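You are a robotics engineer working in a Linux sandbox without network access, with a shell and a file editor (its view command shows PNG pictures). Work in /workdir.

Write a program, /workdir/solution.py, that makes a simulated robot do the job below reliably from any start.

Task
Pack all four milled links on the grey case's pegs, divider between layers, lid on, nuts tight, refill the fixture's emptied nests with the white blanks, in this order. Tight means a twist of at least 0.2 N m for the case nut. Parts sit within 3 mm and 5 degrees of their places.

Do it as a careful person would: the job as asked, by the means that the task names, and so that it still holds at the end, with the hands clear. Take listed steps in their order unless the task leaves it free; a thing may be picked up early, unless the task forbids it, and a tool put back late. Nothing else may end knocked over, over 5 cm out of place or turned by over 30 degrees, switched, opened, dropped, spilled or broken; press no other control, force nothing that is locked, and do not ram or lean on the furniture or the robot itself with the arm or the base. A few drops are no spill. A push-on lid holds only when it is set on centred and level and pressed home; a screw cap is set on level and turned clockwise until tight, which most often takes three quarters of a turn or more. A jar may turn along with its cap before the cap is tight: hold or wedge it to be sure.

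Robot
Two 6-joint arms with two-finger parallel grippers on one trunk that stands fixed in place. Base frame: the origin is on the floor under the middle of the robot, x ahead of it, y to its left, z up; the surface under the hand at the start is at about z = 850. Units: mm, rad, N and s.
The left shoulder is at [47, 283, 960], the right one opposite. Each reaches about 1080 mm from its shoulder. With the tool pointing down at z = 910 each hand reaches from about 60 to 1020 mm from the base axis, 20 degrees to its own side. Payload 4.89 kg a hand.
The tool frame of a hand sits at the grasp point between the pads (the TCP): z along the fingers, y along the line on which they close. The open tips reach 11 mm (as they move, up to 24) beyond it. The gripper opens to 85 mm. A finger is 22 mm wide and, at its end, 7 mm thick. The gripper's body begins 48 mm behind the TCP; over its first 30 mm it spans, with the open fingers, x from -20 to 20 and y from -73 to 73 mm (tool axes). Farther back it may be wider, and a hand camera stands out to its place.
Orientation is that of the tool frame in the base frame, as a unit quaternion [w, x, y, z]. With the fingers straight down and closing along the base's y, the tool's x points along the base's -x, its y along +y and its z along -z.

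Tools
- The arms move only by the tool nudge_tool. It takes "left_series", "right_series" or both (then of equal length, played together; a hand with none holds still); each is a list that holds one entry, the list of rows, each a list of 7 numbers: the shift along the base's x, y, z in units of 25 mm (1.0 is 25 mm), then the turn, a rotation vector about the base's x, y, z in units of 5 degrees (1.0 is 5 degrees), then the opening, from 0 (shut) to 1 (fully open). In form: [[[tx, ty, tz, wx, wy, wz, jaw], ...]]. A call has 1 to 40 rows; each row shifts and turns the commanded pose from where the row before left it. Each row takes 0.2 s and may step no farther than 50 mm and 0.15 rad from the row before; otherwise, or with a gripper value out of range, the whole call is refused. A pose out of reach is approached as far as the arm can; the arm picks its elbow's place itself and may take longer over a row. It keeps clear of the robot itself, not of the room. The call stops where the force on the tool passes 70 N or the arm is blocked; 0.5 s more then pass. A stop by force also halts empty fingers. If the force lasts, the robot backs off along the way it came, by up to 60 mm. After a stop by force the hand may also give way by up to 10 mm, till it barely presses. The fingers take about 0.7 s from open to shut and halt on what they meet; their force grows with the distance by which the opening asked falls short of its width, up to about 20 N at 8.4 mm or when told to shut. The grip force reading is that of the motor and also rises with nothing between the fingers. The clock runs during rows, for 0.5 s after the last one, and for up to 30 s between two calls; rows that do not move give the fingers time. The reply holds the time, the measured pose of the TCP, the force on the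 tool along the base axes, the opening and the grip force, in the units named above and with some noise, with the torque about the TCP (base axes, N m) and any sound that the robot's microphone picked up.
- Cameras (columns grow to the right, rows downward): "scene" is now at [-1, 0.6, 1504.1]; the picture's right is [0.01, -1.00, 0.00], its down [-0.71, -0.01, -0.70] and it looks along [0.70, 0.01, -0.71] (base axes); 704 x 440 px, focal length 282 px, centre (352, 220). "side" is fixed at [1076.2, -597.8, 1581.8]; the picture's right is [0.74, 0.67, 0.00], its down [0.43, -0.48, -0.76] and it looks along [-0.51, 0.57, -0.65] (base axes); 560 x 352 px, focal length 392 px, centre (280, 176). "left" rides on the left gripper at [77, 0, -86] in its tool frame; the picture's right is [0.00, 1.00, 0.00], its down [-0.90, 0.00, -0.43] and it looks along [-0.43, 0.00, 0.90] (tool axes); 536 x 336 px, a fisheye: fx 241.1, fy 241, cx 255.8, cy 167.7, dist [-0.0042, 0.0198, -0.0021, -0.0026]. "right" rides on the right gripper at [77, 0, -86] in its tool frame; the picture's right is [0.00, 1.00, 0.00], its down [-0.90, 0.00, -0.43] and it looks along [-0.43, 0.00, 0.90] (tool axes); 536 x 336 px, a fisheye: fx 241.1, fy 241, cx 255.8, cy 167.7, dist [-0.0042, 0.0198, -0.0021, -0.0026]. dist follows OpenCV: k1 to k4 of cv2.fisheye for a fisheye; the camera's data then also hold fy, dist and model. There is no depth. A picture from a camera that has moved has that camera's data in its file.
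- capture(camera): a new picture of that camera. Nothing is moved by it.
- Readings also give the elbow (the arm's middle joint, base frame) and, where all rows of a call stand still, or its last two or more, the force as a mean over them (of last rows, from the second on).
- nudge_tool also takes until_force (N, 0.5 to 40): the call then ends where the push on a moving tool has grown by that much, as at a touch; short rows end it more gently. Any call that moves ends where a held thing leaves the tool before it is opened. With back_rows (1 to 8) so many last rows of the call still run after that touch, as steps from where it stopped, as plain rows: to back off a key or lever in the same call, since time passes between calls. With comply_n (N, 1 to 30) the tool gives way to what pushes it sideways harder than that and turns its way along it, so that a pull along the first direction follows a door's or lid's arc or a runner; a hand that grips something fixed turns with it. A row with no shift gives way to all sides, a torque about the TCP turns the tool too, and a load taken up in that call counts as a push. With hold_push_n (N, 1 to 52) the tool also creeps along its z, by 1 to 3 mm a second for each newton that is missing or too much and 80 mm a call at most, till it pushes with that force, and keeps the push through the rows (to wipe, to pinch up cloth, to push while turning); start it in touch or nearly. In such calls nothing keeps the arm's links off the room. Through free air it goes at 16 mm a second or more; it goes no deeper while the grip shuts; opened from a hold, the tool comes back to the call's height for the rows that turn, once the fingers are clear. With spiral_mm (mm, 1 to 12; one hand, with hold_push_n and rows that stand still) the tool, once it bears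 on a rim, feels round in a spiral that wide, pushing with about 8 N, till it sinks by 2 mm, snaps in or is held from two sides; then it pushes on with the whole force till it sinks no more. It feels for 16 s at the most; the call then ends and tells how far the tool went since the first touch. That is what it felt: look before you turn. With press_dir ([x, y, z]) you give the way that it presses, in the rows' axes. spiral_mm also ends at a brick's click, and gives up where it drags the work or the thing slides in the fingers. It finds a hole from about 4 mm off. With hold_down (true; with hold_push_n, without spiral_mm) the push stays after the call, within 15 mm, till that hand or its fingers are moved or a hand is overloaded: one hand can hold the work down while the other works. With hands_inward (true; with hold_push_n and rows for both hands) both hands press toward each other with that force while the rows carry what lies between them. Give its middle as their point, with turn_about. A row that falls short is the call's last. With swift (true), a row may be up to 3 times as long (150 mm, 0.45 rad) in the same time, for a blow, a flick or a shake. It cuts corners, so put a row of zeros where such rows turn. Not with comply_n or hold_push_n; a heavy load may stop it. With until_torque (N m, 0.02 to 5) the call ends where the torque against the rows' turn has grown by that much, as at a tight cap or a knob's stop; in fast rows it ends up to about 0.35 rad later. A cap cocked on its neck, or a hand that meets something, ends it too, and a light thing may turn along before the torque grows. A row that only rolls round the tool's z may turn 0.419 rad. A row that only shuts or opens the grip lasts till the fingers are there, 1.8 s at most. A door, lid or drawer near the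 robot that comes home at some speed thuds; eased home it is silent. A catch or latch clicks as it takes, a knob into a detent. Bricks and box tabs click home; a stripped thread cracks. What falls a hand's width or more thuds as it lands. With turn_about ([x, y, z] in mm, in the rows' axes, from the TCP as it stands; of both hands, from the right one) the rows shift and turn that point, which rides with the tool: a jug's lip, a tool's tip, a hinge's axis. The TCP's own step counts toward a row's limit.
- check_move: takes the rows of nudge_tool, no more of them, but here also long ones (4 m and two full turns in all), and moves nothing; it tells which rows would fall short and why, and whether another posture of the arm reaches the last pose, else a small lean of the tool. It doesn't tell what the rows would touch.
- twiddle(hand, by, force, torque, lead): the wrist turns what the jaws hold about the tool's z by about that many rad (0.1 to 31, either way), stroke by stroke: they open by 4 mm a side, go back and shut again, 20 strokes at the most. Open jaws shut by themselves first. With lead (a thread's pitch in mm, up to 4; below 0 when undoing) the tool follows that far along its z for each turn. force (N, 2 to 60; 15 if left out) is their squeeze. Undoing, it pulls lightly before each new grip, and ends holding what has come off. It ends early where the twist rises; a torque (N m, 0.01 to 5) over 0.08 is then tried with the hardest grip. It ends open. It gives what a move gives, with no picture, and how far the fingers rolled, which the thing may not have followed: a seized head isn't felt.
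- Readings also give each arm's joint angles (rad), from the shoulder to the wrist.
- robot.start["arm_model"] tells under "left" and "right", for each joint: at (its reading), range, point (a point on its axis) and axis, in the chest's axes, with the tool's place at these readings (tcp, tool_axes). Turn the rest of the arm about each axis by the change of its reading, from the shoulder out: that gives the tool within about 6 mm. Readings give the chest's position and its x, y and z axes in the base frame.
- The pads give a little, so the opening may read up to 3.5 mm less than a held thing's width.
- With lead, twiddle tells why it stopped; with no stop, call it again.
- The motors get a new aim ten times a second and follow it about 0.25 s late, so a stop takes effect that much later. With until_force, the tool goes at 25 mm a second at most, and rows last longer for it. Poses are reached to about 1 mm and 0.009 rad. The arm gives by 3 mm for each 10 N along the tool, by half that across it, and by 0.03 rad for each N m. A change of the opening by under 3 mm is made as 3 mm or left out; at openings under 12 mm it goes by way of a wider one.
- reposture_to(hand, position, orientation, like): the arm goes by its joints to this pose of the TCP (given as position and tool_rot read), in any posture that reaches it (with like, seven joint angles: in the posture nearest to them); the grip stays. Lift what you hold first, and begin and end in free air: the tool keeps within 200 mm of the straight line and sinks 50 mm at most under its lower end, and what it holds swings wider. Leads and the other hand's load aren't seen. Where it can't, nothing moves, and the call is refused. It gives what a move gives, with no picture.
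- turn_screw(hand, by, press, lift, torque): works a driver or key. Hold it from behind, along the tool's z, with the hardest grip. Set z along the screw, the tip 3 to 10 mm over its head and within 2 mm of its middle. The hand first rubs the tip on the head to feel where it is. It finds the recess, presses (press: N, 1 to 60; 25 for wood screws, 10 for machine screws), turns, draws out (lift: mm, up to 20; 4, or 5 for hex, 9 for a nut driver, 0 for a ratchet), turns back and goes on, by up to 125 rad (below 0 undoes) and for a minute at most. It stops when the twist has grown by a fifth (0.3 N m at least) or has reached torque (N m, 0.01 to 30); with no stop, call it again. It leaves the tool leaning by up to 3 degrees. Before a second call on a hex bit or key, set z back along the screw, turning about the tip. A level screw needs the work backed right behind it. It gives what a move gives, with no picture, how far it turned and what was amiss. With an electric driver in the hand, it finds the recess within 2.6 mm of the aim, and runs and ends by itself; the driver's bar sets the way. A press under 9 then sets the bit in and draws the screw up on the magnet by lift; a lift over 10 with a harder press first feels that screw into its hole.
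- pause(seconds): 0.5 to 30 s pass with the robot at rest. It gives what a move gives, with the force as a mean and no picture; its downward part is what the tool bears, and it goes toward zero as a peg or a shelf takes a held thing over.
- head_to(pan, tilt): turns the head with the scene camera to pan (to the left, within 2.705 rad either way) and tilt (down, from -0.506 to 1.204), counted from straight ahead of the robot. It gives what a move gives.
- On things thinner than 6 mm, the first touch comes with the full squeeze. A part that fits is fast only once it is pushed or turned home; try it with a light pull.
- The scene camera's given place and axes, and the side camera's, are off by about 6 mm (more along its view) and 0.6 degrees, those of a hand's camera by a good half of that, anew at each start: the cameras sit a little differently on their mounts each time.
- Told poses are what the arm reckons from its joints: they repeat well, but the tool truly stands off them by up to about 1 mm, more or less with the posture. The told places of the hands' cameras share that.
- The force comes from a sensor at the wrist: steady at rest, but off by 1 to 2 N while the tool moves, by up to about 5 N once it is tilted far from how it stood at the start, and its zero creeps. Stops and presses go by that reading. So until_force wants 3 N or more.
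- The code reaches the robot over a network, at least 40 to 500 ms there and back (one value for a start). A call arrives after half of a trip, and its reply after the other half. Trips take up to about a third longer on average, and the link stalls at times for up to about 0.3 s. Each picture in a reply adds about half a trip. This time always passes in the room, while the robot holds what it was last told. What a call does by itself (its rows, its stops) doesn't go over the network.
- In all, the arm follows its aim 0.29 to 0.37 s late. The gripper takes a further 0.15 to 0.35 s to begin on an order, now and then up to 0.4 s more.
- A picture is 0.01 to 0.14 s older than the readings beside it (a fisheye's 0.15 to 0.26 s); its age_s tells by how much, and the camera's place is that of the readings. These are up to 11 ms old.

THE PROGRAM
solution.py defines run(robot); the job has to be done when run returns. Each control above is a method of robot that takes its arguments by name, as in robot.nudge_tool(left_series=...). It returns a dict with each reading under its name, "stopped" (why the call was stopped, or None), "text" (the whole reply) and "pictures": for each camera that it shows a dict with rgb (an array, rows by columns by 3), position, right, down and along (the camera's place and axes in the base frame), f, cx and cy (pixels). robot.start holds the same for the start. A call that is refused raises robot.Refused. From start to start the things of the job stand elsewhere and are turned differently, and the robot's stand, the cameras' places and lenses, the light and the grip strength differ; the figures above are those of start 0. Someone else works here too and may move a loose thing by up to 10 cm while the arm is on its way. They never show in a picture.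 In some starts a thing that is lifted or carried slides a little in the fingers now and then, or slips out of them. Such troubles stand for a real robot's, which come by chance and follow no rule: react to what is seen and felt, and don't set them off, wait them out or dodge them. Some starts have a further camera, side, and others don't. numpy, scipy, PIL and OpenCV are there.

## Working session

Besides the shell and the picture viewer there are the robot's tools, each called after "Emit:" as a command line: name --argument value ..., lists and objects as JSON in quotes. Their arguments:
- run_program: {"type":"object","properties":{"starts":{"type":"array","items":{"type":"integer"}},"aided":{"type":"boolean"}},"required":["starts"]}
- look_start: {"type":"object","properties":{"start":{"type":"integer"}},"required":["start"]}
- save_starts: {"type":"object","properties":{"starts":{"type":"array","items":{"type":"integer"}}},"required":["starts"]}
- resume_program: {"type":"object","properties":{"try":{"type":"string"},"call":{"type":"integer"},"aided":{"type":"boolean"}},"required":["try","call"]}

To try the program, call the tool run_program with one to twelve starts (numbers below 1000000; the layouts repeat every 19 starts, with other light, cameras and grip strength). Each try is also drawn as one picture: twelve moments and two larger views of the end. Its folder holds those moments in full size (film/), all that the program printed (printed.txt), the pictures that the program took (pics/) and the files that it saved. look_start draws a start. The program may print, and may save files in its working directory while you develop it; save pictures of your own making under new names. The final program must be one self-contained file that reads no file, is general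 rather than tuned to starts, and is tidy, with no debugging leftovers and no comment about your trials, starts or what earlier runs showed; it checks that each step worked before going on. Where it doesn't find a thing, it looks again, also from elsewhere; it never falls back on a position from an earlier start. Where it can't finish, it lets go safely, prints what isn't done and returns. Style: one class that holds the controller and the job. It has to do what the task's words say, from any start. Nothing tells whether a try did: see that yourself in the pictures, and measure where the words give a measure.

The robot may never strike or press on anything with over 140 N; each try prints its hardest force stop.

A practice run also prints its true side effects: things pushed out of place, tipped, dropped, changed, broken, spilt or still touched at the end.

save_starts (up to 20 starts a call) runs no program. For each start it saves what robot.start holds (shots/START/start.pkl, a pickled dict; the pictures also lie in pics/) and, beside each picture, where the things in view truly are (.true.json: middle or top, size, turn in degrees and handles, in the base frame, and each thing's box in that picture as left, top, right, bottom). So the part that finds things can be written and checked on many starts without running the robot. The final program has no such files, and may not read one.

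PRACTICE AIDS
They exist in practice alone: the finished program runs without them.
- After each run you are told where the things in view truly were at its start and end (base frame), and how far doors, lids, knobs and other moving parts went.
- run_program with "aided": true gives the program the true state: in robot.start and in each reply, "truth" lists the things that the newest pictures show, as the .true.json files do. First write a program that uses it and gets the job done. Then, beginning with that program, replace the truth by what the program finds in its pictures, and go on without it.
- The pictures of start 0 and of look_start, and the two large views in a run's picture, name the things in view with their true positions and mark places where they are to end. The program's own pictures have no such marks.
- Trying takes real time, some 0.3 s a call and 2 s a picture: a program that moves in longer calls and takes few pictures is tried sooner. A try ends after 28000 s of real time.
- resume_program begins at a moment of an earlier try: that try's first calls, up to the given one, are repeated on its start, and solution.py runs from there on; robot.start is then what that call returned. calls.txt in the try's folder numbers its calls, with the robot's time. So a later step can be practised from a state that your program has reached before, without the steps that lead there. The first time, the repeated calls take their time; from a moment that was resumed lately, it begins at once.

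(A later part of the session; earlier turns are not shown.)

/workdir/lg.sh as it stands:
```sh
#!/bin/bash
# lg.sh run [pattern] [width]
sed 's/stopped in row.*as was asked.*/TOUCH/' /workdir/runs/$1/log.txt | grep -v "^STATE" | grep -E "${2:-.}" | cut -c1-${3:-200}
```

Emit:
run_program --starts '[11,14,16,17,18,25,19,20,23,32]'

```text
start 11: the program ran to its end; ended at 691 s after 357 calls; force stops 0; side effects: none; picture: runs/014_start11/film.png
truly, at the start (base frame, mm): milled link middle [806.0, 101.0, 935.0], turned 0.0 degrees; milled link middle [806.0, 457.0, 935.0], turned 0.0 degrees; milled link middle [638.0, -350.0, 862.0], turned -2.0 degrees; milled link middle [706.0, -350.0, 862.0], turned 3.0 degrees; case divider middle [521.0, 119.0, 860.0], turned 94.0 degrees; case lid middle [495.0, -225.0, 861.0], turned 91.0 degrees; case nut middle [478.0, -48.0, 858.0], turned -30.0 degrees; case nut middle [457.0, 20.0, 858.0], turned -3.0 degrees; white blank middle [487.0, 249.0, 858.0], turned 85.0 degrees; white blank middle [465.0, 360.0, 858.0], turned -55.0 degrees; spindle guard middle [706.0, 648.0, 1343.0], turned to 0.0 degrees (shut 0.0, open 100.0); aluminium blank middle [865.0, 457.0, 935.0], turned 0.0 degrees; four-nest fixture middle [816.0, 285.0, 922.0], turned 0.0 degrees; link case middle [655.0, -25.0, 879.0], turned 0.0 degrees
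truly, at the end (base frame, mm): milled link middle [686.0, -26.0, 881.0], turned 0.0 degrees; milled link middle [628.0, -26.0, 881.0], turned -180.0 degrees; milled link middle [627.0, -26.0, 862.0], turned 0.0 degrees; milled link middle [685.0, -26.0, 862.0], turned 0.0 degrees; case divider middle [657.0, -26.0, 880.0], turned -180.0 degrees; case lid middle [656.0, -26.0, 904.0], turned 1.0 degrees; case nut middle [738.0, -25.0, 905.0], turned -132.0 degrees; case nut middle [574.0, -26.0, 905.0], turned 77.0 degrees; white blank middle [806.0, 101.0, 935.0], turned 180.0 degrees; white blank middle [806.0, 457.0, 935.0], turned 180.0 degrees
truly, parts that move: spindle guard turns from 0 (shut) to 100 (open) degrees: 0 at the start, 0 to 0 on the way, 0 at the end; vise screw turns from 0 (shut) to 1080 (open) degrees: 0 at the start, 0 to 0 on the way, 0 at the end; sliding jaw slides from -1 (shut) to 12 (open) mm: 0.1 at the start, 0.1 to 0.1 on the way, 0.1 at the end; near left ball plunger slides from 0 (shut) to 2 (open) mm: -0 at the start, -0 to -0 on the way, -0 at the end
The job is done.

start 14: the program ran to its end; ended at 743 s after 355 calls; force stops 0; side effects: none; picture: runs/014_start14/film.png
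truly, at the start (base frame, mm): milled link middle [856.0, 101.0, 935.0], turned 0.0 degrees; milled link middle [856.0, 457.0, 935.0], turned 0.0 degrees; milled link middle [688.0, -350.0, 862.0], turned -2.0 degrees; milled link middle [756.0, -350.0, 862.0], turned 3.0 degrees; case divider middle [546.0, 140.0, 860.0], turned 91.0 degrees; case lid middle [527.0, -186.0, 861.0], turned 98.0 degrees; case nut middle [561.0, -25.0, 858.0], turned -3.0 degrees; case nut middle [492.0, 24.0, 858.0], turned -116.0 degrees; white blank middle [511.0, 253.0, 858.0], turned 85.0 degrees; white blank middle [491.0, 323.0, 858.0], turned 78.0 degrees; aluminium blank middle [688.0, -180.0, 862.0], turned 2.0 degrees; link case middle [705.0, -25.0, 879.0], turned 0.0 degrees; aluminium blank middle [756.0, -177.0, 862.0], turned -3.0 degrees; tray for blanks middle [795.0, -180.0, 861.0], turned 0.0 degrees; aluminium blank middle [824.0, -180.0, 862.0], turned 1.0 degrees; four-nest fixture middle [866.0, 285.0, 922.0], turned 0.0 degrees
truly, at the end (base frame, mm): milled link middle [737.0, -25.0, 881.0], turned -1.0 degrees; milled link middle [680.0, -25.0, 881.0], turned 179.0 degrees; milled link middle [678.0, -24.0, 862.0], turned -1.0 degrees; milled link middle [737.0, -25.0, 862.0], turned -1.0 degrees; case divider middle [708.0, -25.0, 880.0], turned 179.0 degrees; case lid middle [708.0, -24.0, 904.0], turned -1.0 degrees; case nut middle [789.0, -26.0, 905.0], turned -106.0 degrees; case nut middle [625.0, -23.0, 905.0], turned -39.0 degrees; white blank middle [856.0, 457.0, 935.0], turned 0.0 degrees; white blank middle [856.0, 101.0, 935.0], turned 180.0 degrees
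truly, parts that move: vise screw turns from 0 (shut) to 1080 (open) degrees: 0 at the start, 0 to 0 on the way, 0 at the end; sliding jaw slides from -1 (shut) to 12 (open) mm: 0.1 at the start, 0.1 to 0.1 on the way, 0.1 at the end; spindle guard turns from 0 (shut) to 100 (open) degrees: 0 at the start, 0 to 0 on the way, 0 at the end; near left ball plunger slides from 0 (shut) to 2 (open) mm: -0 at the start, -0 to -0 on the way, -0 at the end
The job is done.

start 16: the program ran to its end; ended at 802 s after 436 calls; force stops 0; side effects: none; picture: runs/014_start16/film.png
truly, at the start (base frame, mm): milled link middle [806.0, 101.0, 935.0], turned 0.0 degrees; milled link middle [806.0, 457.0, 935.0], turned 0.0 degrees; milled link middle [638.0, -350.0, 862.0], turned -2.0 degrees; milled link middle [706.0, -350.0, 862.0], turned 3.0 degrees; case divider middle [484.0, 121.0, 860.0], turned 92.0 degrees; case lid middle [476.0, -221.0, 861.0], turned 74.0 degrees; case nut middle [509.0, -68.0, 858.0], turned 9.0 degrees; case nut middle [512.0, 10.0, 858.0], turned 2.0 degrees; white blank middle [458.0, 251.0, 858.0], turned 79.0 degrees; white blank middle [515.0, 346.0, 858.0], turned 90.0 degrees; spindle guard middle [706.0, 648.0, 1343.0], turned to 0.0 degrees (shut 0.0, open 100.0); link case middle [655.0, -25.0, 879.0], turned 0.0 degrees; aluminium blank middle [638.0, -180.0, 862.0], turned 2.0 degrees
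truly, at the end (base frame, mm): milled link middle [685.0, -27.0, 881.0], turned -1.0 degrees; milled link middle [628.0, -27.0, 881.0], turned 179.0 degrees; milled link middle [626.0, -26.0, 862.0], turned -1.0 degrees; milled link middle [685.0, -27.0, 862.0], turned -1.0 degrees; case divider middle [656.0, -27.0, 880.0], turned 179.0 degrees; case lid middle [656.0, -26.0, 904.0], turned -1.0 degrees; case nut middle [738.0, -28.0, 905.0], turned -86.0 degrees; case nut middle [574.0, -25.0, 905.0], turned 79.0 degrees; white blank middle [806.0, 457.0, 935.0], turned 0.0 degrees; white blank middle [806.0, 101.0, 935.0], turned 180.0 degrees
truly, parts that move: spindle guard turns from 0 (shut) to 100 (open) degrees: 0 at the start, 0 to 0 on the way, 0 at the end; sliding jaw slides from -1 (shut) to 12 (open) mm: 0.1 at the start, 0.1 to 0.1 on the way, 0.1 at the end; near left ball plunger slides from 0 (shut) to 2 (open) mm: -0 at the start, -0 to -0 on the way, -0 at the end
Setback: the nut did not go into its place.
The job is done.

start 17: the program ran to its end; ended at 662 s after 329 calls; force stops 0; side effects: none; picture: runs/014_start17/film.png
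truly, at the start (base frame, mm): milled link middle [856.0, 1.0, 935.0], turned 0.0 degrees; milled link middle [856.0, 357.0, 935.0], turned 0.0 degrees; milled link middle [688.0, -450.0, 862.0], turned -2.0 degrees; milled link middle [756.0, -450.0, 862.0], turned 3.0 degrees; case divider middle [564.0, 39.0, 860.0], turned 103.0 degrees; case lid middle [533.0, -311.0, 861.0], turned 100.0 degrees; case nut middle [486.0, -127.0, 858.0], turned 11.0 degrees; case nut middle [518.0, -76.0, 858.0], turned 36.0 degrees; white blank middle [513.0, 153.0, 858.0], turned -97.0 degrees; white blank middle [572.0, 247.0, 858.0], turned 85.0 degrees; aluminium blank middle [688.0, -280.0, 862.0], turned 2.0 degrees; four-nest fixture middle [866.0, 185.0, 922.0], turned 0.0 degrees; link case middle [705.0, -125.0, 879.0], turned 0.0 degrees
truly, at the end (base frame, mm): milled link middle [736.0, -126.0, 881.0], turned -1.0 degrees; milled link middle [679.0, -125.0, 881.0], turned 179.0 degrees; milled link middle [736.0, -126.0, 862.0], turned 0.0 degrees; milled link middle [678.0, -125.0, 862.0], turned -1.0 degrees; case divider middle [707.0, -126.0, 880.0], turned -1.0 degrees; case lid middle [707.0, -126.0, 904.0], turned -1.0 degrees; case nut middle [789.0, -126.0, 905.0], turned -93.0 degrees; case nut middle [625.0, -125.0, 905.0], turned 113.0 degrees; white blank middle [856.0, 1.0, 935.0], turned 0.0 degrees; white blank middle [856.0, 357.0, 935.0], turned 0.0 degrees; aluminium blank middle [688.0, -280.0, 862.0], turned 2.0 degrees
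truly, parts that move: sliding jaw slides from -1 (shut) to 12 (open) mm: 0.1 at the start, 0.1 to 0.1 on the way, 0.1 at the end; spindle guard turns from 0 (shut) to 100 (open) degrees: 0 at the start, 0 to 0 on the way, 0 at the end; near left ball plunger slides from 0 (shut) to 2 (open) mm: -0 at the start, -0 to -0 on the way, -0 at the end
The job is done.

start 18: the program ran to its end; ended at 696 s after 319 calls; force stops 0; side effects: link nut is still touched; picture: runs/014_start18/film.png
truly, at the start (base frame, mm): milled link middle [906.0, 1.0, 935.0], turned 0.0 degrees; milled link middle [906.0, 357.0, 935.0], turned 0.0 degrees; milled link middle [738.0, -450.0, 862.0], turned -2.0 degrees; milled link middle [806.0, -450.0, 862.0], turned 3.0 degrees; case divider middle [617.0, 23.0, 860.0], turned 91.0 degrees; case lid middle [578.0, -320.0, 861.0], turned 93.0 degrees; case nut middle [538.0, -95.0, 858.0], turned -24.0 degrees; case nut middle [597.0, -79.0, 858.0], turned 12.0 degrees; white blank middle [594.0, 137.0, 858.0], turned 91.0 degrees; white blank middle [614.0, 260.0, 858.0], turned 71.0 degrees; aluminium blank middle [738.0, -280.0, 862.0], turned 2.0 degrees; link case middle [755.0, -125.0, 879.0], turned 0.0 degrees; aluminium blank middle [806.0, -277.0, 862.0], turned -3.0 degrees; tray for blanks middle [845.0, -280.0, 861.0], turned 0.0 degrees; aluminium blank middle [874.0, -280.0, 862.0], turned 1.0 degrees; spindle guard middle [806.0, 548.0, 1343.0], turned to 0.0 degrees (shut 0.0, open 100.0)
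truly, at the end (base frame, mm): milled link middle [783.0, -125.0, 881.0], turned -180.0 degrees; milled link middle [726.0, -125.0, 881.0], turned -180.0 degrees; milled link middle [726.0, -125.0, 862.0], turned 0.0 degrees; case divider middle [755.0, -125.0, 880.0], turned 0.0 degrees; case lid middle [754.0, -125.0, 904.0], turned 0.0 degrees; case nut middle [856.0, -98.0, 859.0], turned 148.0 degrees; case nut middle [587.0, -72.0, 937.0], turned 30.0 degrees; white blank middle [594.0, 137.0, 858.0], turned 91.0 degrees; white blank middle [614.0, 260.0, 858.0], turned 71.0 degrees; link case middle [755.0, -125.0, 879.0], turned 0.0 degrees; aluminium blank middle [738.0, -280.0, 862.0], turned 2.0 degrees; aluminium blank middle [806.0, -277.0, 862.0], turned -3.0 degrees; tray for blanks middle [845.0, -280.0, 861.0], turned 0.0 degrees; aluminium blank middle [874.0, -280.0, 862.0], turned 1.0 degrees; aluminium blank middle [965.0, 1.0, 935.0], turned 0.0 degrees; four-nest fixture middle [916.0, 185.0, 922.0], turned 0.0 degrees
truly, parts that move: spindle guard turns from 0 (shut) to 100 (open) degrees: 0 at the start, 0 to 0 on the way, 0 at the end; sliding jaw slides from -1 (shut) to 12 (open) mm: 0.1 at the start, 0.1 to 0.1 on the way, 0.1 at the end; near right ball plunger slides from 0 (shut) to 2 (open) mm: 0.1 at the start, 0.1 to 0.1 on the way, 0.1 at the end; near left ball plunger slides from 0 (shut) to 2 (open) mm: -0 at the start, -0 to -0 on the way, -0 at the end
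Setback: the link slipped out of the fingers.
Setback: the fingers did not get hold of the bar on edge.
Setback: the link slipped out of the fingers.
Setback: the right arm did not reach its goal.
Setback: the left arm did not reach its goal.
Setback: the nut does not sit in its place.
Setback: the lost nut was not found.
Setback: the right arm did not reach its goal.
Setback: the right arm did not reach its goal.
Setback: the right arm did not reach its goal.
Setback: the right arm did not reach its goal.
Setback: the right arm did not reach its goal.
Setback: the right arm did not reach its goal.
Setback: the right arm did not reach its goal.
Stopped: the nut could not be brought to its place. Not done: the far nut, the near nut, the right blank, the left blank.
The right hand could not be taken clear: the right arm did not reach its goal.

start 25: the program ran to its end; ended at 945 s after 396 calls; force stops 0; side effects: none; picture: runs/014_start25/film.png
truly, at the start (base frame, mm): milled link middle [906.0, 151.0, 935.0], turned 0.0 degrees; milled link middle [906.0, 507.0, 935.0], turned 0.0 degrees; milled link middle [738.0, -300.0, 862.0], turned -2.0 degrees; milled link middle [806.0, -300.0, 862.0], turned 3.0 degrees; case divider middle [622.0, 182.0, 860.0], turned 90.0 degrees; case lid middle [613.0, -175.0, 861.0], turned 91.0 degrees; case nut middle [586.0, -34.0, 858.0], turned -4.0 degrees; case nut middle [608.0, 27.0, 858.0], turned -46.0 degrees; white blank middle [606.0, 302.0, 858.0], turned 106.0 degrees; white blank middle [598.0, 378.0, 858.0], turned 92.0 degrees; aluminium blank middle [738.0, -130.0, 862.0], turned 2.0 degrees; link case middle [755.0, 25.0, 879.0], turned 0.0 degrees
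truly, at the end (base frame, mm): milled link middle [784.0, 25.0, 881.0], turned 0.0 degrees; milled link middle [726.0, 25.0, 881.0], turned 180.0 degrees; milled link middle [785.0, 26.0, 862.0], turned 0.0 degrees; milled link middle [726.0, 25.0, 862.0], turned 0.0 degrees; case divider middle [755.0, 25.0, 880.0], turned -180.0 degrees; case lid middle [756.0, 26.0, 904.0], turned 0.0 degrees; case nut middle [837.0, 26.0, 905.0], turned 74.0 degrees; case nut middle [673.0, 26.0, 905.0], turned 32.0 degrees; white blank middle [906.0, 151.0, 935.0], turned -180.0 degrees; white blank middle [906.0, 507.0, 935.0], turned 0.0 degrees
truly, parts that move: vise screw turns from 0 (shut) to 1080 (open) degrees: 0 at the start, 0 to 0 on the way, 0 at the end; sliding jaw slides from -1 (shut) to 12 (open) mm: 0.1 at the start, 0.1 to 0.1 on the way, 0.1 at the end; spindle guard turns from 0 (shut) to 100 (open) degrees: 0 at the start, 0 to 0 on the way, 0 at the end; near left ball plunger slides from 0 (shut) to 2 (open) mm: -0 at the start, -0 to 0.3 on the way, 0.2 at the end
Setback: the blank slipped out of the fingers.
The job is done.

start 19: the program ran to its end; ended at 911 s after 399 calls; force stops 0; side effects: none; picture: runs/014_start19/film.png
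truly, at the start (base frame, mm): milled link middle [806.0, 101.0, 935.0], turned 0.0 degrees; milled link middle [806.0, 457.0, 935.0], turned 0.0 degrees; milled link middle [638.0, -350.0, 862.0], turned -2.0 degrees; milled link middle [706.0, -350.0, 862.0], turned 3.0 degrees; case divider middle [504.0, 128.0, 860.0], turned 97.0 degrees; case lid middle [446.0, -186.0, 861.0], turned -90.0 degrees; case nut middle [454.0, -60.0, 858.0], turned -12.0 degrees; case nut middle [521.0, 12.0, 858.0], turned -14.0 degrees; white blank middle [523.0, 254.0, 858.0], turned -67.0 degrees; white blank middle [458.0, 345.0, 858.0], turned 66.0 degrees; four-nest fixture middle [816.0, 285.0, 922.0], turned 0.0 degrees; link case middle [655.0, -25.0, 879.0], turned 0.0 degrees
truly, at the end (base frame, mm): milled link middle [806.0, 101.0, 935.0], turned 0.0 degrees; milled link middle [806.0, 457.0, 935.0], turned 0.0 degrees; milled link middle [684.0, -25.0, 862.0], turned 0.0 degrees; milled link middle [626.0, -25.0, 862.0], turned 0.0 degrees; case divider middle [707.0, -351.0, 882.0], turned 92.0 degrees; case lid middle [446.0, -186.0, 861.0], turned -90.0 degrees; case nut middle [454.0, -60.0, 858.0], turned -12.0 degrees; case nut middle [521.0, 12.0, 858.0], turned -14.0 degrees; white blank middle [523.0, 254.0, 858.0], turned -67.0 degrees; white blank middle [458.0, 345.0, 858.0], turned 66.0 degrees
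truly, parts that move: sliding jaw slides from -1 (shut) to 12 (open) mm: 0.1 at the start, 0.1 to 0.1 on the way, 0.1 at the end; vise screw turns from 0 (shut) to 1080 (open) degrees: 0 at the start, 0 to 0 on the way, 0 at the end
Setback: the divider slipped out of the fingers.
Setback: no loose divider was found.
Setback: no loose divider was found.
Setback: no loose divider was found.
Setback: no loose divider was found.
Setback: no loose divider was found.
Setback: no loose divider was found.
Setback: no loose divider was found.
Setback: no loose divider was found.
Stopped: the divider could not be brought to its place. Not done: the divider, the third link, the fourth link, the lid, the far nut, the near nut, the right blank, the left blank.

start 20: the program ran to its end; ended at 748 s after 365 calls; force stops 0; side effects: none; picture: runs/014_start20/film.png
truly, at the start (base frame, mm): milled link middle [856.0, 51.0, 935.0], turned 0.0 degrees; milled link middle [856.0, 407.0, 935.0], turned 0.0 degrees; milled link middle [688.0, -400.0, 862.0], turned -2.0 degrees; milled link middle [756.0, -400.0, 862.0], turned 3.0 degrees; case divider middle [545.0, 80.0, 860.0], turned 94.0 degrees; case lid middle [560.0, -295.0, 861.0], turned 89.0 degrees; case nut middle [554.0, -113.0, 858.0], turned -37.0 degrees; case nut middle [519.0, -40.0, 858.0], turned 146.0 degrees; white blank middle [555.0, 188.0, 858.0], turned 95.0 degrees; white blank middle [574.0, 301.0, 858.0], turned 63.0 degrees; aluminium blank middle [688.0, -230.0, 862.0], turned 2.0 degrees; link case middle [705.0, -75.0, 879.0], turned 0.0 degrees; aluminium blank middle [756.0, -227.0, 862.0], turned -3.0 degrees; tray for blanks middle [795.0, -230.0, 861.0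], turned 0.0 degrees; spindle guard middle [756.0, 598.0, 1343.0], turned to 0.0 degrees (shut 0.0, open 100.0); aluminium blank middle [824.0, -230.0, 862.0], turned 1.0 degrees
truly, at the end (base frame, mm): milled link middle [736.0, -76.0, 881.0], turned -1.0 degrees; milled link middle [678.0, -76.0, 881.0], turned 179.0 degrees; milled link middle [677.0, -75.0, 862.0], turned -1.0 degrees; milled link middle [735.0, -76.0, 862.0], turned -1.0 degrees; case divider middle [707.0, -75.0, 880.0], turned 179.0 degrees; case lid middle [706.0, -76.0, 904.0], turned 0.0 degrees; case nut middle [624.0, -75.0, 905.0], turned 40.0 degrees; case nut middle [788.0, -77.0, 905.0], turned 43.0 degrees; white blank middle [856.0, 407.0, 935.0], turned 0.0 degrees; white blank middle [856.0, 51.0, 935.0], turned -180.0 degrees
truly, parts that move: spindle guard turns from 0 (shut) to 100 (open) degrees: 0 at the start, 0 to 0 on the way, 0 at the end; sliding jaw slides from -1 (shut) to 12 (open) mm: 0.1 at the start, 0.1 to 0.1 on the way, 0.1 at the end; near left ball plunger slides from 0 (shut) to 2 (open) mm: -0 at the start, -0 to -0 on the way, -0 at the end
The job is done.

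start 23: the program ran to its end; ended at 1380 s after 654 calls; force stops 0; side effects: none; picture: runs/014_start23/film.png
truly, at the start (base frame, mm): milled link middle [856.0, 101.0, 935.0], turned 0.0 degrees; milled link middle [856.0, 457.0, 935.0], turned 0.0 degrees; milled link middle [688.0, -350.0, 862.0], turned -2.0 degrees; milled link middle [756.0, -350.0, 862.0], turned 3.0 degrees; case divider middle [564.0, 135.0, 860.0], turned 106.0 degrees; case lid middle [483.0, -186.0, 861.0], turned 100.0 degrees; case nut middle [506.0, 18.0, 858.0], turned -30.0 degrees; case nut middle [572.0, 3.0, 858.0], turned -16.0 degrees; white blank middle [553.0, 268.0, 858.0], turned 86.0 degrees; white blank middle [563.0, 330.0, 858.0], turned 96.0 degrees; aluminium blank middle [688.0, -180.0, 862.0], turned 2.0 degrees
truly, at the end (base frame, mm): milled link middle [736.0, -25.0, 881.0], turned 0.0 degrees; milled link middle [678.0, -25.0, 881.0], turned -179.0 degrees; milled link middle [677.0, -25.0, 862.0], turned 0.0 degrees; milled link middle [735.0, -24.0, 862.0], turned 0.0 degrees; case divider middle [707.0, -25.0, 880.0], turned -180.0 degrees; case lid middle [706.0, -25.0, 904.0], turned 0.0 degrees; case nut middle [551.0, 15.0, 858.0], turned -172.0 degrees; case nut middle [788.0, -24.0, 905.0], turned 62.0 degrees; white blank middle [553.0, 268.0, 858.0], turned 86.0 degrees; white blank middle [563.0, 330.0, 858.0], turned 96.0 degrees
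truly, parts that move: vise screw turns from 0 (shut) to 1080 (open) degrees: 0 at the start, 0 to 0 on the way, 0 at the end; sliding jaw slides from -1 (shut) to 12 (open) mm: 0.1 at the start, 0.1 to 0.1 on the way, 0.1 at the end; spindle guard turns from 0 (shut) to 100 (open) degrees: 0 at the start, 0 to 0 on the way, 0 at the end; near left ball plunger slides from 0 (shut) to 2 (open) mm: -0 at the start, -0 to -0 on the way, -0 at the end
Setback: the divider slipped out of the fingers.
Setback: the nut slipped out of the fingers.
Setback: no loose nut was found.
Setback: no loose nut was found.
Setback: no loose nut was found.
Setback: no loose nut was found.
Setback: no loose nut was found.
Setback: no loose nut was found.
Setback: no loose nut was found.
Setback: no loose nut was found.
Setback: no loose nut was found.
Stopped: the nut could not be brought to its place. Not done: the near nut, the right blank, the left blank.

start 32: the program ran to its end; ended at 683 s after 316 calls; force stops 0; side effects: none; picture: runs/014_start32/film.png
truly, at the start (base frame, mm): milled link middle [806.0, -49.0, 935.0], turned 0.0 degrees; milled link middle [806.0, 307.0, 935.0], turned 0.0 degrees; milled link middle [638.0, -500.0, 862.0], turned -2.0 degrees; milled link middle [706.0, -500.0, 862.0], turned 3.0 degrees; case divider middle [501.0, -24.0, 860.0], turned 84.0 degrees; case lid middle [479.0, -355.0, 861.0], turned 126.0 degrees; case nut middle [493.0, -190.0, 858.0], turned -23.0 degrees; case nut middle [517.0, -140.0, 858.0], turned -18.0 degrees; white blank middle [492.0, 98.0, 858.0], turned 106.0 degrees; white blank middle [493.0, 221.0, 858.0], turned 99.0 degrees; aluminium blank middle [638.0, -330.0, 862.0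], turned 2.0 degrees; link case middle [655.0, -175.0, 879.0], turned 0.0 degrees; aluminium blank middle [706.0, -327.0, 862.0], turned -3.0 degrees; tray for blanks middle [745.0, -330.0, 861.0], turned 0.0 degrees; aluminium blank middle [774.0, -330.0, 862.0], turned 1.0 degrees; spindle guard middle [706.0, 498.0, 1343.0], turned to 0.0 degrees (shut 0.0, open 100.0)
truly, at the end (base frame, mm): milled link middle [685.0, -175.0, 881.0], turned 0.0 degrees; milled link middle [627.0, -175.0, 881.0], turned 180.0 degrees; milled link middle [626.0, -175.0, 862.0], turned 0.0 degrees; milled link middle [684.0, -175.0, 862.0], turned 0.0 degrees; case divider middle [656.0, -175.0, 880.0], turned 0.0 degrees; case lid middle [655.0, -175.0, 904.0], turned 0.0 degrees; case nut middle [493.0, -190.0, 858.0], turned -23.0 degrees; case nut middle [746.0, -118.0, 858.0], turned -60.0 degrees; white blank middle [492.0, 98.0, 858.0], turned 106.0 degrees; white blank middle [493.0, 221.0, 858.0], turned 99.0 degrees; aluminium blank middle [638.0, -330.0, 862.0], turned 2.0 degrees; aluminium blank middle [706.0, -327.0, 862.0], turned -3.0 degrees
truly, parts that move: spindle guard turns from 0 (shut) to 100 (open) degrees: 0 at the start, 0 to 0 on the way, 0 at the end; vise screw turns from 0 (shut) to 1080 (open) degrees: 0 at the start, 0 to 0 on the way, 0 at the end; sliding jaw slides from -1 (shut) to 12 (open) mm: 0.1 at the start, 0.1 to 0.1 on the way, 0.1 at the end; near left ball plunger slides from 0 (shut) to 2 (open) mm: -0 at the start, -0 to -0 on the way, -0 at the end
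Setback: the nut does not sit in its place.
Setback: the lost nut was not found.
Setback: the lost nut was not found.
Setback: the lost nut was not found.
Setback: the lost nut was not found.
Setback: the lost nut was not found.
Setback: the lost nut was not found.
Setback: the lost nut was not found.
Setback: the lost nut was not found.
Stopped: the nut could not be brought to its place. Not done: the far nut, the near nut, the right blank, the left blank.
```

```bash
cd /workdir; ./lg.sh 014_start19 | sed -n '/===== divider/,$p' | head -60 | cut -c1-260
```

```text
===== divider None 181.8 call 100
  sightings <divider (503.6 128.2 851.8 y-83.37 t0.02) sup 1.00 hol 0.00 seen 1.00 dbt 0.13>
   picture 27 left (477.6 123.9 953.1 y6.46 t25.23) 85.1 t 190.3
  pick look left False <divider (503.7 128.1 850.9 y-83.43 t0.07) sup 1.00 hol 0.00 seen 0.96 dbt 0.08>
   picture 28 left (477.5 123.8 913.3 y6.43 t25.34) 85.1 t 193.6
  pick look left True <divider (503.5 128.1 850.9 y-83.46 t0.04) sup 1.00 hol 0.00 seen 0.38 dbt 0.10>
  grip left divider (476.4 125.0 883.1 y6.54 t25.48) short -0.3 width 14.1 20.7 [-0.4, 0.6, 1.5]
   move left (477.0 124.5 907.1 y6.48 t25.42) -> (477.5 124.3 907.3 y6.43 t25.34) [-0.2, 0.6, 0.7] 0.0 stopped in row 5 (left hand): the held thing left the tool; the commanded pose is now the measure
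!!!!! SETBACK the divider slipped out of the fingers call 109 (503.5 127.4 875.3 y-83.46 t0.04)
   picture 29 left (494.5 127.6 1002.2 y0.12 t9.98) 85.1 t 204.1
  fallen <divider (498.5 126.9 850.7 y-82.37 t0.91) sup 0.97 hol 0.00 seen 1.00 dbt 0.10> new 0.47
   picture 30 right (471.4 123.7 953.1 y7.69 t25.07) 85.1 t 215.6
  pick look right False <divider (498.0 126.7 850.3 y-82.35 t0.54) sup 1.00 hol 0.00 seen 0.96 dbt 0.09>
   picture 31 right (470.7 123.3 912.6 y7.68 t24.91) 85.1 t 219.0
  pick look right True <divider (498.3 126.6 849.7 y-82.55 t0.11) sup 1.00 hol 0.00 seen 0.42 dbt 0.09>
  grip right divider (471.3 123.1 882.0 y7.45 t25.54) short 0.9 width 14.1 20.5 [0.5, -0.2, 0.0]
   move right (678.6 -351.7 872.4 y3.04 t25.23) -> (678.7 -351.9 904.3 y2.90 t25.31) [0.5, 0.1, 0.0] 14.1 TOUCH
   picture 32 right (678.6 -351.3 953.4 y2.89 t25.33) 85.1 t 239.4
  pick look right False
  sightings
   picture 33 right (490.5 -200.3 1080.3 y0.02 t10.22) 85.1 t 244.2
  sightings
   picture 34 left (489.8 200.1 1079.0 y-0.00 t9.87) 85.1 t 250.1
  sightings
   picture 35 right (690.0 -380.1 1079.6 y0.03 t9.76) 85.1 t 256.6
  sightings
   picture 36 left (759.4 32.4 1079.0 y90.00 t25.48) 85.1 t 264.3
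  sightings
   picture 37 left (489.3 0.5 1079.2 y-0.01 t10.21) 85.1 t 268.6
  sightings
   picture 38 left (828.9 -10.6 1070.0 y90.05 t34.97) 85.1 t 273.0
  sightings
   picture 39 left (829.4 172.2 1079.0 y90.25 t25.73) 85.1 t 275.8
  sightings <divider (1044.2 141.3 850.5 y0.15 t0.01) sup 0.76 hol 0.00 seen 1.00 dbt 0.59>
   picture 40 right (669.9 -180.5 1079.7 y0.10 t9.87) 85.1 t 283.8
  sightings
   picture 41 right (419.3 -450.2 1080.5 y-0.00 t10.10) 85.1 t 287.4
  sightings
   picture 42 left (420.2 419.7 1079.4 y-0.00 t10.10) 85.1 t 291.8
  sightings
   picture 43 right (299.5 -150.7 1079.3 y0.21 t9.76) 85.1 t 297.0
  sightings
   picture 44 left (300.0 150.0 1079.4 y-0.12 t9.98) 85.1 t 303.1
  sightings
!!!!! SETBACK no loose divider was found call 160 None
   picture 45 right (678.0 -352.2 952.9 y2.72 t25.54) 85.1 t 309.6
  pick look right False
  sightings <divider (1044.2 141.3 850.5 y0.15 t0.01) sup 0.76 hol 0.00 seen 1.00 dbt 0.59>
   picture 46 right (489.4 -200.2 1079.9 y0.02 t10.10) 85.1 t 318.9
  sightings
   picture 47 left (490.7 200.3 1079.4 y-0.11 t9.87) 85.1 t 324.9
  sightings
   picture 48 right (690.4 -380.0 1079.2 y0.09 t9.99) 85.1 t 331.3
  sightings
   picture 49 left (759.6 31.5 1078.9 y90.10 t25.58) 85.1 t 339.2
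  sightings
   picture 50 left (490.2 -0.4 1078.5 y0.09 t10.10) 85.1 t 343.6
  sightings
   picture 51 left (829.4 -10.2 1070.5 y90.02 t34.64) 85.1 t 347.9
  sightings
```

```bash
cd /workdir; ./lg.sh 014_start32 . 260 | sed -n '/===== nut/,$p' | head -50; echo; ./lg.sh 014_start18 . 260 | sed -n '/===== nut/,$p' | head -90
```

```text
===== nut None 332.0 call 182
  sightings <nut (517.4 -140.6 849.3 y0.00 t0.00) sup 1.00 hol 1.00 seen 1.00 dbt 0.59> <nut (493.9 -190.4 845.4 y0.00 t0.00) sup 1.00 hol 1.00 seen 1.00 dbt 0.44>
   picture 43 right (516.6 -141.2 952.4 y-0.23 t0.26) 85.2 t 336.8
  pick look right False <nut (517.2 -140.4 849.6 y0.00 t0.01) sup 1.00 hol 1.00 seen 1.00 dbt 0.11> <nut (492.8 -190.1 849.6 y0.00 t0.01) sup 0.98 hol 1.00 seen 1.00 dbt 0.10>
   picture 44 right (517.3 -141.5 907.1 y-60.10 t0.11) 85.2 t 340.1
  pick look right True <nut (517.5 -140.4 849.6 y-60.00 t0.01) sup 0.98 hol 1.00 seen 1.00 dbt 0.12> <nut (492.7 -190.3 849.6 y-60.00 t0.00) sup 1.00 hol 1.00 seen 0.79 dbt 0.15>
  grip right nut (517.5 -140.4 877.1 y-60.00 t0.00) short -0.0 width 25.2 27.2 [1.1, -0.2, 0.3]
   picture 45 right (738.5 -210.0 953.0 y-89.84 t0.11) 25.2 t 352.0
  held <nut (738.7 -210.0 925.0 y-89.74 t0.63) sup 0.71 hol 0.88 seen 0.73 dbt 1.27> change [ 0.11  0.28 -0.42 -0.35  0.11 -0.  ]
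  held again <nut (739.1 -218.4 916.7 y-89.69 t8.71) sup 0.72 hol 0.69 seen 0.77 dbt 0.45> change [ 8.54  0.69 -8.69  0.61 -8.68 -0.  ]
  near <closed case (655.6 -175.2 849.3 y0.24 t0.07) sup 0.92 hol 0.00 seen 0.96 dbt 0.09>
  seat (737.6 -174.8 901.8 y0.24 t0.07)
   settle 1 0.39
   move right (737.2 -172.0 934.1 y-90.05 t8.86) -> (737.1 -171.8 936.9 y-90.20 t9.03) [0.2, 0.4, 0.2] 25.2 TOUCH
  probe 0 0 short -2.07 off [-0.14  0.18] [0.2, 0.4, 0.2] [-0.06, 0.0, -0.01]
   picture 46 right (737.2 -172.0 961.0 y-90.20 t9.03) 85.2 t 363.2
  near <closed case (655.4 -175.1 849.3 y0.49 t0.07) sup 0.80 hol 0.00 seen 0.86 dbt 0.11>
  placed <nut (735.1 -174.0 901.9 y0.49 t0.07) sup 0.13 hol 0.06 seen 1.00 dbt 0.26> [-2.25  0.39 -0.01 -0.01  0.    0.  ]
!!!!! SETBACK the nut does not sit in its place call 202 (737.4 -174.3 901.9 y0.49 t0.07)
   picture 47 right (729.0 -174.4 1002.4 y0.08 t9.88) 85.2 t 368.2
  fallen
   picture 48 right (702.2 -174.2 1099.4 y-0.03 t9.88) 85.2 t 373.1
  fallen
   picture 49 right (617.9 -173.8 1041.6 y-0.03 t9.88) 84.8 t 377.9
  fallen
   picture 50 left (718.4 -25.0 1041.4 y-0.34 t10.21) 85.2 t 388.1
  fallen
   picture 51 right (718.2 -323.5 1040.3 y0.10 t9.98) 85.2 t 398.2
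  fallen
   picture 52 right (482.1 -174.0 1099.2 y-0.01 t9.98) 85.2 t 403.6
  fallen
!!!!! SETBACK the lost nut was not found call 217 (737.4 -174.3 901.9 y0.49 t0.07)
   picture 53 right (729.0 -174.0 1002.2 y-0.01 t9.98) 85.2 t 408.7
  fallen
   picture 54 right (701.6 -174.3 1098.4 y-0.01 t9.98) 85.2 t 413.4
  fallen
   picture 55 right (618.1 -174.1 1041.2 y-0.01 t9.98) 84.8 t 417.7
  fallen
   picture 56 left (718.2 -24.9 1041.3 y-0.11 t10.10) 85.2 t 427.5
  fallen
   picture 57 right (718.2 -324.9 1040.1 y0.10 t9.76) 85.2 t 437.6
  fallen
   picture 58 right (482.5 -175.3 1098.9 y0.11 t10.10) 85.2 t 442.8
  fallen
!!!!! SETBACK the lost nut was not found call 231 (737.4 -174.3 901.9 y0.49 t0.07)
   picture 59 right (728.5 -175.0 1002.2 y0.11 t10.10) 85.2 t 448.3
  fallen
   picture 60 right (701.8 -174.5 1098.4 y0.11 t10.10) 85.2 t 453.3
  fallen
   picture 61 right (617.8 -175.1 1041.0 y0.11 t10.10) 84.8 t 457.6

===== nut None 567.6 call 259
  sightings <nut (535.4 -96.0 852.9 y-0.00 t0.00) sup 1.00 hol 1.00 seen 1.00 dbt 0.77> <nut (594.6 -80.5 848.4 y0.00 t0.00) sup 1.00 hol 1.00 seen 1.00 dbt 1.16>
   picture 63 right (535.3 -96.1 953.4 y-0.00 t0.41) 85.2 t 573.7
  pick look right False <nut (594.6 -79.0 850.1 y-0.00 t0.01) sup 1.00 hol 1.00 seen 1.00 dbt 0.18> <nut (536.3 -94.5 850.1 y-0.00 t0.01) sup 0.98 hol 1.00 seen 1.00 dbt 0.12>
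   picture 64 right (536.0 -94.1 907.7 y-0.00 t0.41) 85.2 t 577.3
  pick look right True <nut (536.7 -94.3 850.1 y0.00 t0.02) sup 1.00 hol 1.00 seen 1.00 dbt 0.12> <nut (595.0 -78.7 850.1 y-0.00 t0.00) sup 0.98 hol 1.00 seen 1.00 dbt 0.20>
  grip right nut (536.7 -94.3 877.6 y-0.00 t0.00) short 0.1 width 25.7 28.0 [0.3, -0.1, -0.1]
   picture 65 right (835.8 -160.4 953.2 y-89.84 t0.41) 25.7 t 590.4
  held <nut (835.2 -161.2 925.6 y-89.84 t0.33) sup 0.71 hol 0.75 seen 0.73 dbt 0.99> change [ 0.97 -0.79 -0.65  0.06  0.12  0.  ]
  held again <nut (835.9 -170.9 916.9 y-89.42 t9.59) sup 0.73 hol 0.62 seen 0.79 dbt 0.49> change [10.58 -0.1  -9.45  3.03 -8.65  0.17]
  near <closed case (753.9 -124.4 850.1 y-0.20 t0.12) sup 0.91 hol 0.00 seen 0.96 dbt 0.09>
  seat (835.9 -124.6 902.6 y-0.20 t0.12)
   settle 2 0.17
   move right (837.8 -120.0 935.0 y-90.00 t9.43) -> (837.8 -120.2 936.4 y-90.01 t9.55) [0.9, 0.3, 0.6] 25.2 TOUCH
  probe 0 0 short -3.63 off [-0.03 -0.21] [0.9, 0.3, 0.6] [-0.06, 0.1, 0.02]
   picture 66 right (837.6 -120.0 959.9 y-90.01 t9.55) 85.2 t 603.7
  near <closed case (753.6 -124.4 850.5 y-0.13 t0.05) sup 0.93 hol 0.00 seen 0.89 dbt 0.11>
  placed <nut (833.0 -124.0 903.0 y-0.13 t0.05) sup 0.19 hol 0.19 seen 1.00 dbt 0.21> [-2.61  0.64  0.02  0.01  0.   -0.  ]
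!!!!! SETBACK the nut does not sit in its place call 281 (835.7 -124.6 903.0 y-0.13 t0.05)
   picture 67 right (836.2 -156.8 999.4 y-90.08 t25.50) 85.2 t 607.2
  fallen
   picture 68 right (835.5 -156.8 1099.0 y-89.66 t25.42) 85.2 t 612.0
  fallen
   picture 69 right (716.8 -124.7 1041.4 y0.10 t9.87) 85.2 t 618.2
  fallen
   picture 70 left (835.1 57.9 1039.6 y89.95 t25.40) 85.2 t 629.1
  fallen
   picture 71 right (816.9 -274.3 1041.9 y0.25 t9.87) 85.2 t 640.1
  fallen
   picture 72 right (580.5 -124.4 1098.7 y0.25 t9.87) 85.2 t 645.9
  fallen
!!!!! SETBACK the lost nut was not found call 296 (835.7 -124.6 903.0 y-0.13 t0.05)
   picture 73 right (836.2 -156.7 999.3 y-89.80 t25.50) 85.2 t 652.9
  fallen
   picture 74 right (836.1 -157.0 1099.6 y-90.29 t25.58) 85.2 t 657.9
  fallen
   picture 75 right (717.4 -124.7 1040.5 y-0.24 t9.98) 85.2 t 664.4
  fallen <nut (587.5 -75.9 846.3 y-3.38 t28.45) sup 1.00 hol 1.00 seen 1.00 dbt 1.32> new 0.13
   picture 76 right (600.1 -80.6 953.5 y176.42 t28.42) 85.2 t 673.3
  pick look right False <nut (590.6 -78.3 844.5 y-3.39 t1.00) sup 1.00 hol 1.00 seen 1.00 dbt 1.32>
   picture 77 right (590.0 -78.5 901.6 y179.77 t0.23) 85.2 t 677.3
  pick look right True <nut (589.6 -79.3 842.8 y-179.94 t7.77) sup 0.85 hol 0.94 seen 1.00 dbt 0.36>
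   move right (589.7 -79.3 870.2 y-179.91 t0.03) -> (590.0 -79.4 872.9 y-179.66 t0.11) [-0.1, 0.2, 0.9] 38.1 TOUCH
  grip right nut (589.6 -79.3 870.3 y180.00 t0.00) short 2.6 width 25.2 27.4 [0.0, 0.1, 3.2]
   move right (536.2 -94.3 916.3 y0.00 t0.11) -> (584.0 -79.2 952.9 y-163.79 t0.57) [0.0, 0.5, -0.4] 25.2 
!!!!! SETBACK the right arm did not reach its goal call 312 None
   move right (536.2 -94.3 916.3 y0.00 t0.11) -> (584.1 -79.2 952.9 y-163.79 t0.46) [0.3, 0.4, -0.3] 25.2 
!!!!! SETBACK the right arm did not reach its goal call 313 None
   move right (536.2 -94.3 916.3 y0.00 t0.11) -> (583.2 -78.1 952.7 y-163.79 t0.46) [0.1, 0.2, -0.5] 25.2 
!!!!! SETBACK the right arm did not reach its goal call 314 None
   move right (536.2 -94.3 916.3 y0.00 t0.11) -> (583.1 -77.1 952.3 y-163.79 t0.46) [0.2, 0.2, -0.4] 25.2 
!!!!! SETBACK the right arm did not reach its goal call 315 None
   move right (536.2 -94.3 916.3 y0.00 t0.11) -> (582.2 -76.8 952.4 y-163.32 t0.95) [0.8, 0.7, 0.1] 25.2 
!!!!! SETBACK the right arm did not reach its goal call 316 None
   move right (536.2 -94.3 916.3 y0.00 t0.11) -> (582.5 -75.8 952.3 y-163.32 t0.95) [0.5, 0.1, -0.2] 25.2 
!!!!! SETBACK the right arm did not reach its goal call 317 None
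   move right (536.2 -94.3 916.3 y0.00 t0.11) -> (581.3 -74.6 953.2 y-163.32 t1.09) [0.6, 0.0, -0.5] 25.2 
!!!!! SETBACK the right arm did not reach its goal call 318 None
!!!!! STOPPED the nut could not be brought to its place
   move right (536.2 -94.3 916.3 y0.00 t0.11) -> (580.6 -73.7 952.9 y-162.75 t1.09) [0.5, -0.1, -0.5] 25.2 
```

```bash
cd /workdir; ./lg.sh 014_start23 . 260 | sed -n '/===== nut/,$p' | grep -v "roll" | head -90
```

```text
===== nut None 364.9 call 197
  sightings <nut (506.2 18.8 850.1 y-0.00 t0.00) sup 1.00 hol 1.00 seen 1.00 dbt 1.32> <nut (571.5 3.3 849.7 y-0.00 t0.00) sup 1.00 hol 1.00 seen 1.00 dbt 1.50>
   picture 46 left (505.6 17.8 953.1 y0.00 t0.32) 85.1 t 374.5
  pick look left False <nut (506.1 18.4 850.0 y-0.00 t0.01) sup 1.00 hol 1.00 seen 1.00 dbt 0.12> <nut (571.4 3.2 850.0 y-0.00 t0.01) sup 0.98 hol 0.94 seen 1.00 dbt 0.18>
   picture 47 left (505.7 17.5 907.6 y0.00 t0.32) 85.1 t 377.9
  pick look left True <nut (506.4 18.3 850.0 y0.00 t0.01) sup 1.00 hol 1.00 seen 1.00 dbt 0.12> <nut (571.8 2.9 850.0 y-0.00 t0.01) sup 1.00 hol 1.00 seen 1.00 dbt 0.21>
  grip left nut (506.4 18.3 877.5 y-0.00 t0.00) short -0.2 width 26.0 38.7 [0.0, 0.1, 0.5]
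   move left (506.0 17.7 995.0 y-0.00 t0.28) -> (505.5 17.5 994.8 y-0.00 t0.16) [0.1, -0.2, -0.4] 0.0 stopped in row 3 (left hand): the held thing left the tool; the commanded pose is now the measured one
!!!!! SETBACK the nut slipped out of the fingers call 208 (506.1 17.5 967.3 y-0.00 t0.26)
   picture 48 left (497.3 17.3 1003.1 y0.02 t9.99) 85.1 t 389.1
  fallen <nut (581.4 2.3 845.4 y0.00 t5.26) sup 0.98 hol 0.94 seen 1.00 dbt 1.36> new -0.02
   picture 49 left (471.2 17.5 1099.2 y-0.01 t10.10) 85.1 t 393.9
  fallen
   picture 50 left (387.3 17.4 1041.0 y-0.01 t10.10) 85.1 t 398.5
  fallen
   picture 51 left (486.7 167.7 1041.0 y-0.01 t9.98) 85.1 t 403.8
  fallen <nut (543.2 20.7 870.1 y0.07 t19.90) sup 0.77 hol 0.94 seen 0.92 dbt 1.31> new 0.27
   picture 52 left (539.7 29.6 955.9 y-0.07 t20.23) 85.1 t 408.7
  pick look left False <nut (576.3 3.4 851.7 y0.07 t0.89) sup 1.00 hol 1.00 seen 1.00 dbt 1.34> <nut (548.2 17.0 853.1 y-0.55 t16.28) sup 0.67 hol 0.38 seen 1.00 dbt 0.69>
   picture 53 left (575.7 3.5 953.0 y0.11 t0.26) 85.1 t 411.3
  pick look left False <nut (576.1 2.7 851.3 y0.00 t1.33) sup 1.00 hol 1.00 seen 1.00 dbt 0.72> <nut (547.7 14.3 846.0 y0.20 t13.49) sup 0.85 hol 1.00 seen 1.00 dbt 1.14>
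   picture 54 left (576.4 2.7 908.8 y-30.02 t0.11) 85.1 t 414.6
  pick look left True <nut (578.0 2.6 848.8 y-30.00 t0.79) sup 1.00 hol 1.00 seen 1.00 dbt 0.82>
  grip left nut (578.0 2.6 876.3 y-0.00 t0.00) short 0.3 width 25.6 38.8 [0.1, 0.0, 0.2]
   move left (506.9 18.4 863.0 y0.06 t0.11) -> (507.3 18.1 876.6 y0.23 t0.16) [0.4, -0.4, 0.6] 25.6 TOUCH
   picture 55 left (506.4 17.8 953.3 y-0.00 t0.26) 85.1 t 435.0
  pick look left False <nut (506.1 18.4 850.0 y-0.00 t0.00) sup 0.98 hol 1.00 seen 1.00 dbt 0.11>
   picture 56 left (506.3 18.3 907.5 y-0.00 t0.26) 85.1 t 438.4
  pick look left True <nut (506.4 18.3 850.0 y0.00 t0.01) sup 0.98 hol 1.00 seen 1.00 dbt 0.12> <nut (546.0 14.9 850.0 y0.00 t0.03) sup 0.77 hol 0.44 seen 1.00 dbt 0.19>
  grip left nut (506.4 18.3 877.5 y-0.00 t0.00) short -0.5 width 25.6 38.6 [-0.3, -0.5, 0.3]
   picture 57 left (788.6 9.7 953.6 y89.84 t0.16) 25.3 t 451.4
  held <nut (787.9 10.6 926.0 y89.84 t0.15) sup 0.82 hol 0.94 seen 0.73 dbt 1.30> change [ 0.69  0.81 -0.55  0.25  0.15 -0.  ]
  held level <nut (788.0 10.3 926.4 y89.84 t0.40) sup 0.87 hol 1.00 seen 0.73 dbt 0.23> change [ 0.39  0.73 -0.11  0.    0.03  0.  ]
  near <closed case (705.4 -24.9 849.8 y0.11 t0.07) sup 0.89 hol 0.00 seen 0.96 dbt 0.09>
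  seat (787.4 -24.8 902.2 y0.11 t0.07)
   settle 2 0.43
   move left (788.3 -25.5 924.5 y90.02 t0.26) -> (788.3 -25.9 932.6 y90.00 t0.16) [-0.3, 0.2, -1.1] 25.3 TOUCH
  probe 0 0 short 3.18 off [ 0.09 -0.51] [-0.3, 0.2, -1.1] [-0.02, -0.01, 0.0]
   move left (788.3 -25.9 924.4 y90.00 t0.16) -> (788.4 -25.6 929.9 y90.16 t0.32) [-0.2, 0.6, 5.5] 25.3 
  pushed 0.48
   move left (788.4 -25.6 953.7 y90.16 t0.32) -> (788.6 -25.7 950.2 y90.16 t0.32) [-0.6, -0.6, -0.4] 36.5 
   picture 58 left (788.5 -25.7 950.2 y90.16 t0.32) 85.1 t 465.6
  near <closed case (706.1 -25.0 850.0 y0.16 t0.04) sup 0.85 hol 0.00 seen 0.90 dbt 0.11>
  placed <nut (788.0 -24.9 902.4 y0.16 t0.05) sup 0.96 hol 1.00 seen 1.00 dbt 0.19> [-0.12 -0.12 -0.1  -0.02 -0.    0.  ]
   move right (648.2 -75.6 916.9 y-89.99 t42.02) -> (648.7 -75.5 922.0 y-89.94 t42.25) [-0.2, 3.3, -0.4] 0.0 TOUCH
  holding (648.2 -75.7 922.9 y-90.00 t42.00) (648.4 -75.6 921.9 y-89.94 t42.38) [-2.1, 3.9, 13.2]
  try torque 0.34
   move right (648.6 -145.8 1002.0 y-89.94 t42.38) -> (648.1 -145.7 997.2 y-90.18 t42.02) [0.2, 3.2, -0.6] 0.0 
   picture 59 left (788.6 -24.7 954.5 y90.00 t0.34) 85.1 t 563.3
  near <closed case (706.2 -25.2 849.9 y0.44 t0.02) sup 0.81 hol 0.00 seen 0.91 dbt 0.11>
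  tight nut <nut (787.8 -24.3 896.0 y0.44 t0.03) sup 0.92 hol 0.94 seen 1.00 dbt 0.23> [-0.42  0.2  -0.87 -0.01 -0.01  0.  ]
===== nut None 563.3 call 289
  sightings
   picture 60 right (490.4 -199.4 1078.9 y0.01 t9.98) 85.1 t 572.4
  sightings
   picture 61 left (490.2 199.4 1080.6 y0.23 t9.98) 85.1 t 578.5
  sightings <nut (548.4 17.0 848.8 y0.00 t0.00) sup 0.85 hol 0.50 seen 1.00 dbt 1.38>
   picture 62 left (548.4 17.2 953.7 y0.23 t0.16) 85.1 t 581.6
  pick look left False
   picture 63 right (690.1 -379.1 1080.0 y0.12 t9.76) 85.1 t 589.0
  sightings
   picture 64 left (759.7 31.8 1078.9 y89.98 t25.40) 85.1 t 596.9
  sightings
   picture 65 left (489.8 -0.3 1079.2 y-0.11 t9.87) 85.1 t 601.2
  sightings
   picture 66 left (829.6 -10.1 1071.0 y89.87 t34.90) 85.1 t 605.5
  sightings <nut (782.2 -22.9 852.8 y-0.00 t0.00) sup 0.56 hol 0.56 seen 1.00 dbt 0.44>
   picture 67 left (781.5 -22.6 995.9 y-0.00 t0.16) 85.1 t 609.9
  pick look left False
   picture 68 left (829.4 172.9 1080.0 y89.96 t25.66) 85.1 t 614.1
  sightings <nut (781.0 -51.3 852.8 y-0.00 t0.00) sup 0.58 hol 0.88 seen 1.00 dbt 1.48>
   picture 69 left (780.5 -51.9 995.9 y-0.11 t0.11) 85.1 t 618.4
  pick look left False
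   picture 70 right (670.2 -179.7 1080.2 y0.12 t10.21) 85.1 t 626.8
  sightings
   picture 71 right (419.4 -449.8 1080.0 y0.22 t10.10) 85.1 t 630.4
  sightings
   picture 72 left (419.9 420.2 1079.8 y-0.09 t9.87) 85.1 t 634.8
  sightings
   picture 73 right (299.2 -150.0 1079.8 y-0.11 t9.76) 85.1 t 640.2
  sightings
   picture 74 left (299.4 150.1 1080.1 y-0.09 t9.87) 85.1 t 646.1
  sightings
!!!!! SETBACK no loose nut was found call 328 None
  sightings <nut (548.4 17.0 848.8 y0.00 t0.00) sup 0.85 hol 0.50 seen 1.00 dbt 1.38> <nut (781.0 -51.3 852.8 y-0.00 t0.00) sup 0.58 hol 0.88 seen 1.00 dbt 1.48> <nut (782.2 -22.9 852.8 y-0.00 t0.00) sup 0.56 hol 0.56 seen 1.00 dbt 0.44>
   picture 75 left (548.1 17.0 953.9 y0.00 t0.16) 85.1 t 652.3
  pick look left False
   picture 76 left (780.6 -51.0 995.7 y0.00 t0.16) 85.1 t 656.4
  pick look left False
   picture 77 left (782.1 -23.1 995.3 y0.00 t0.16) 85.1 t 658.4
```

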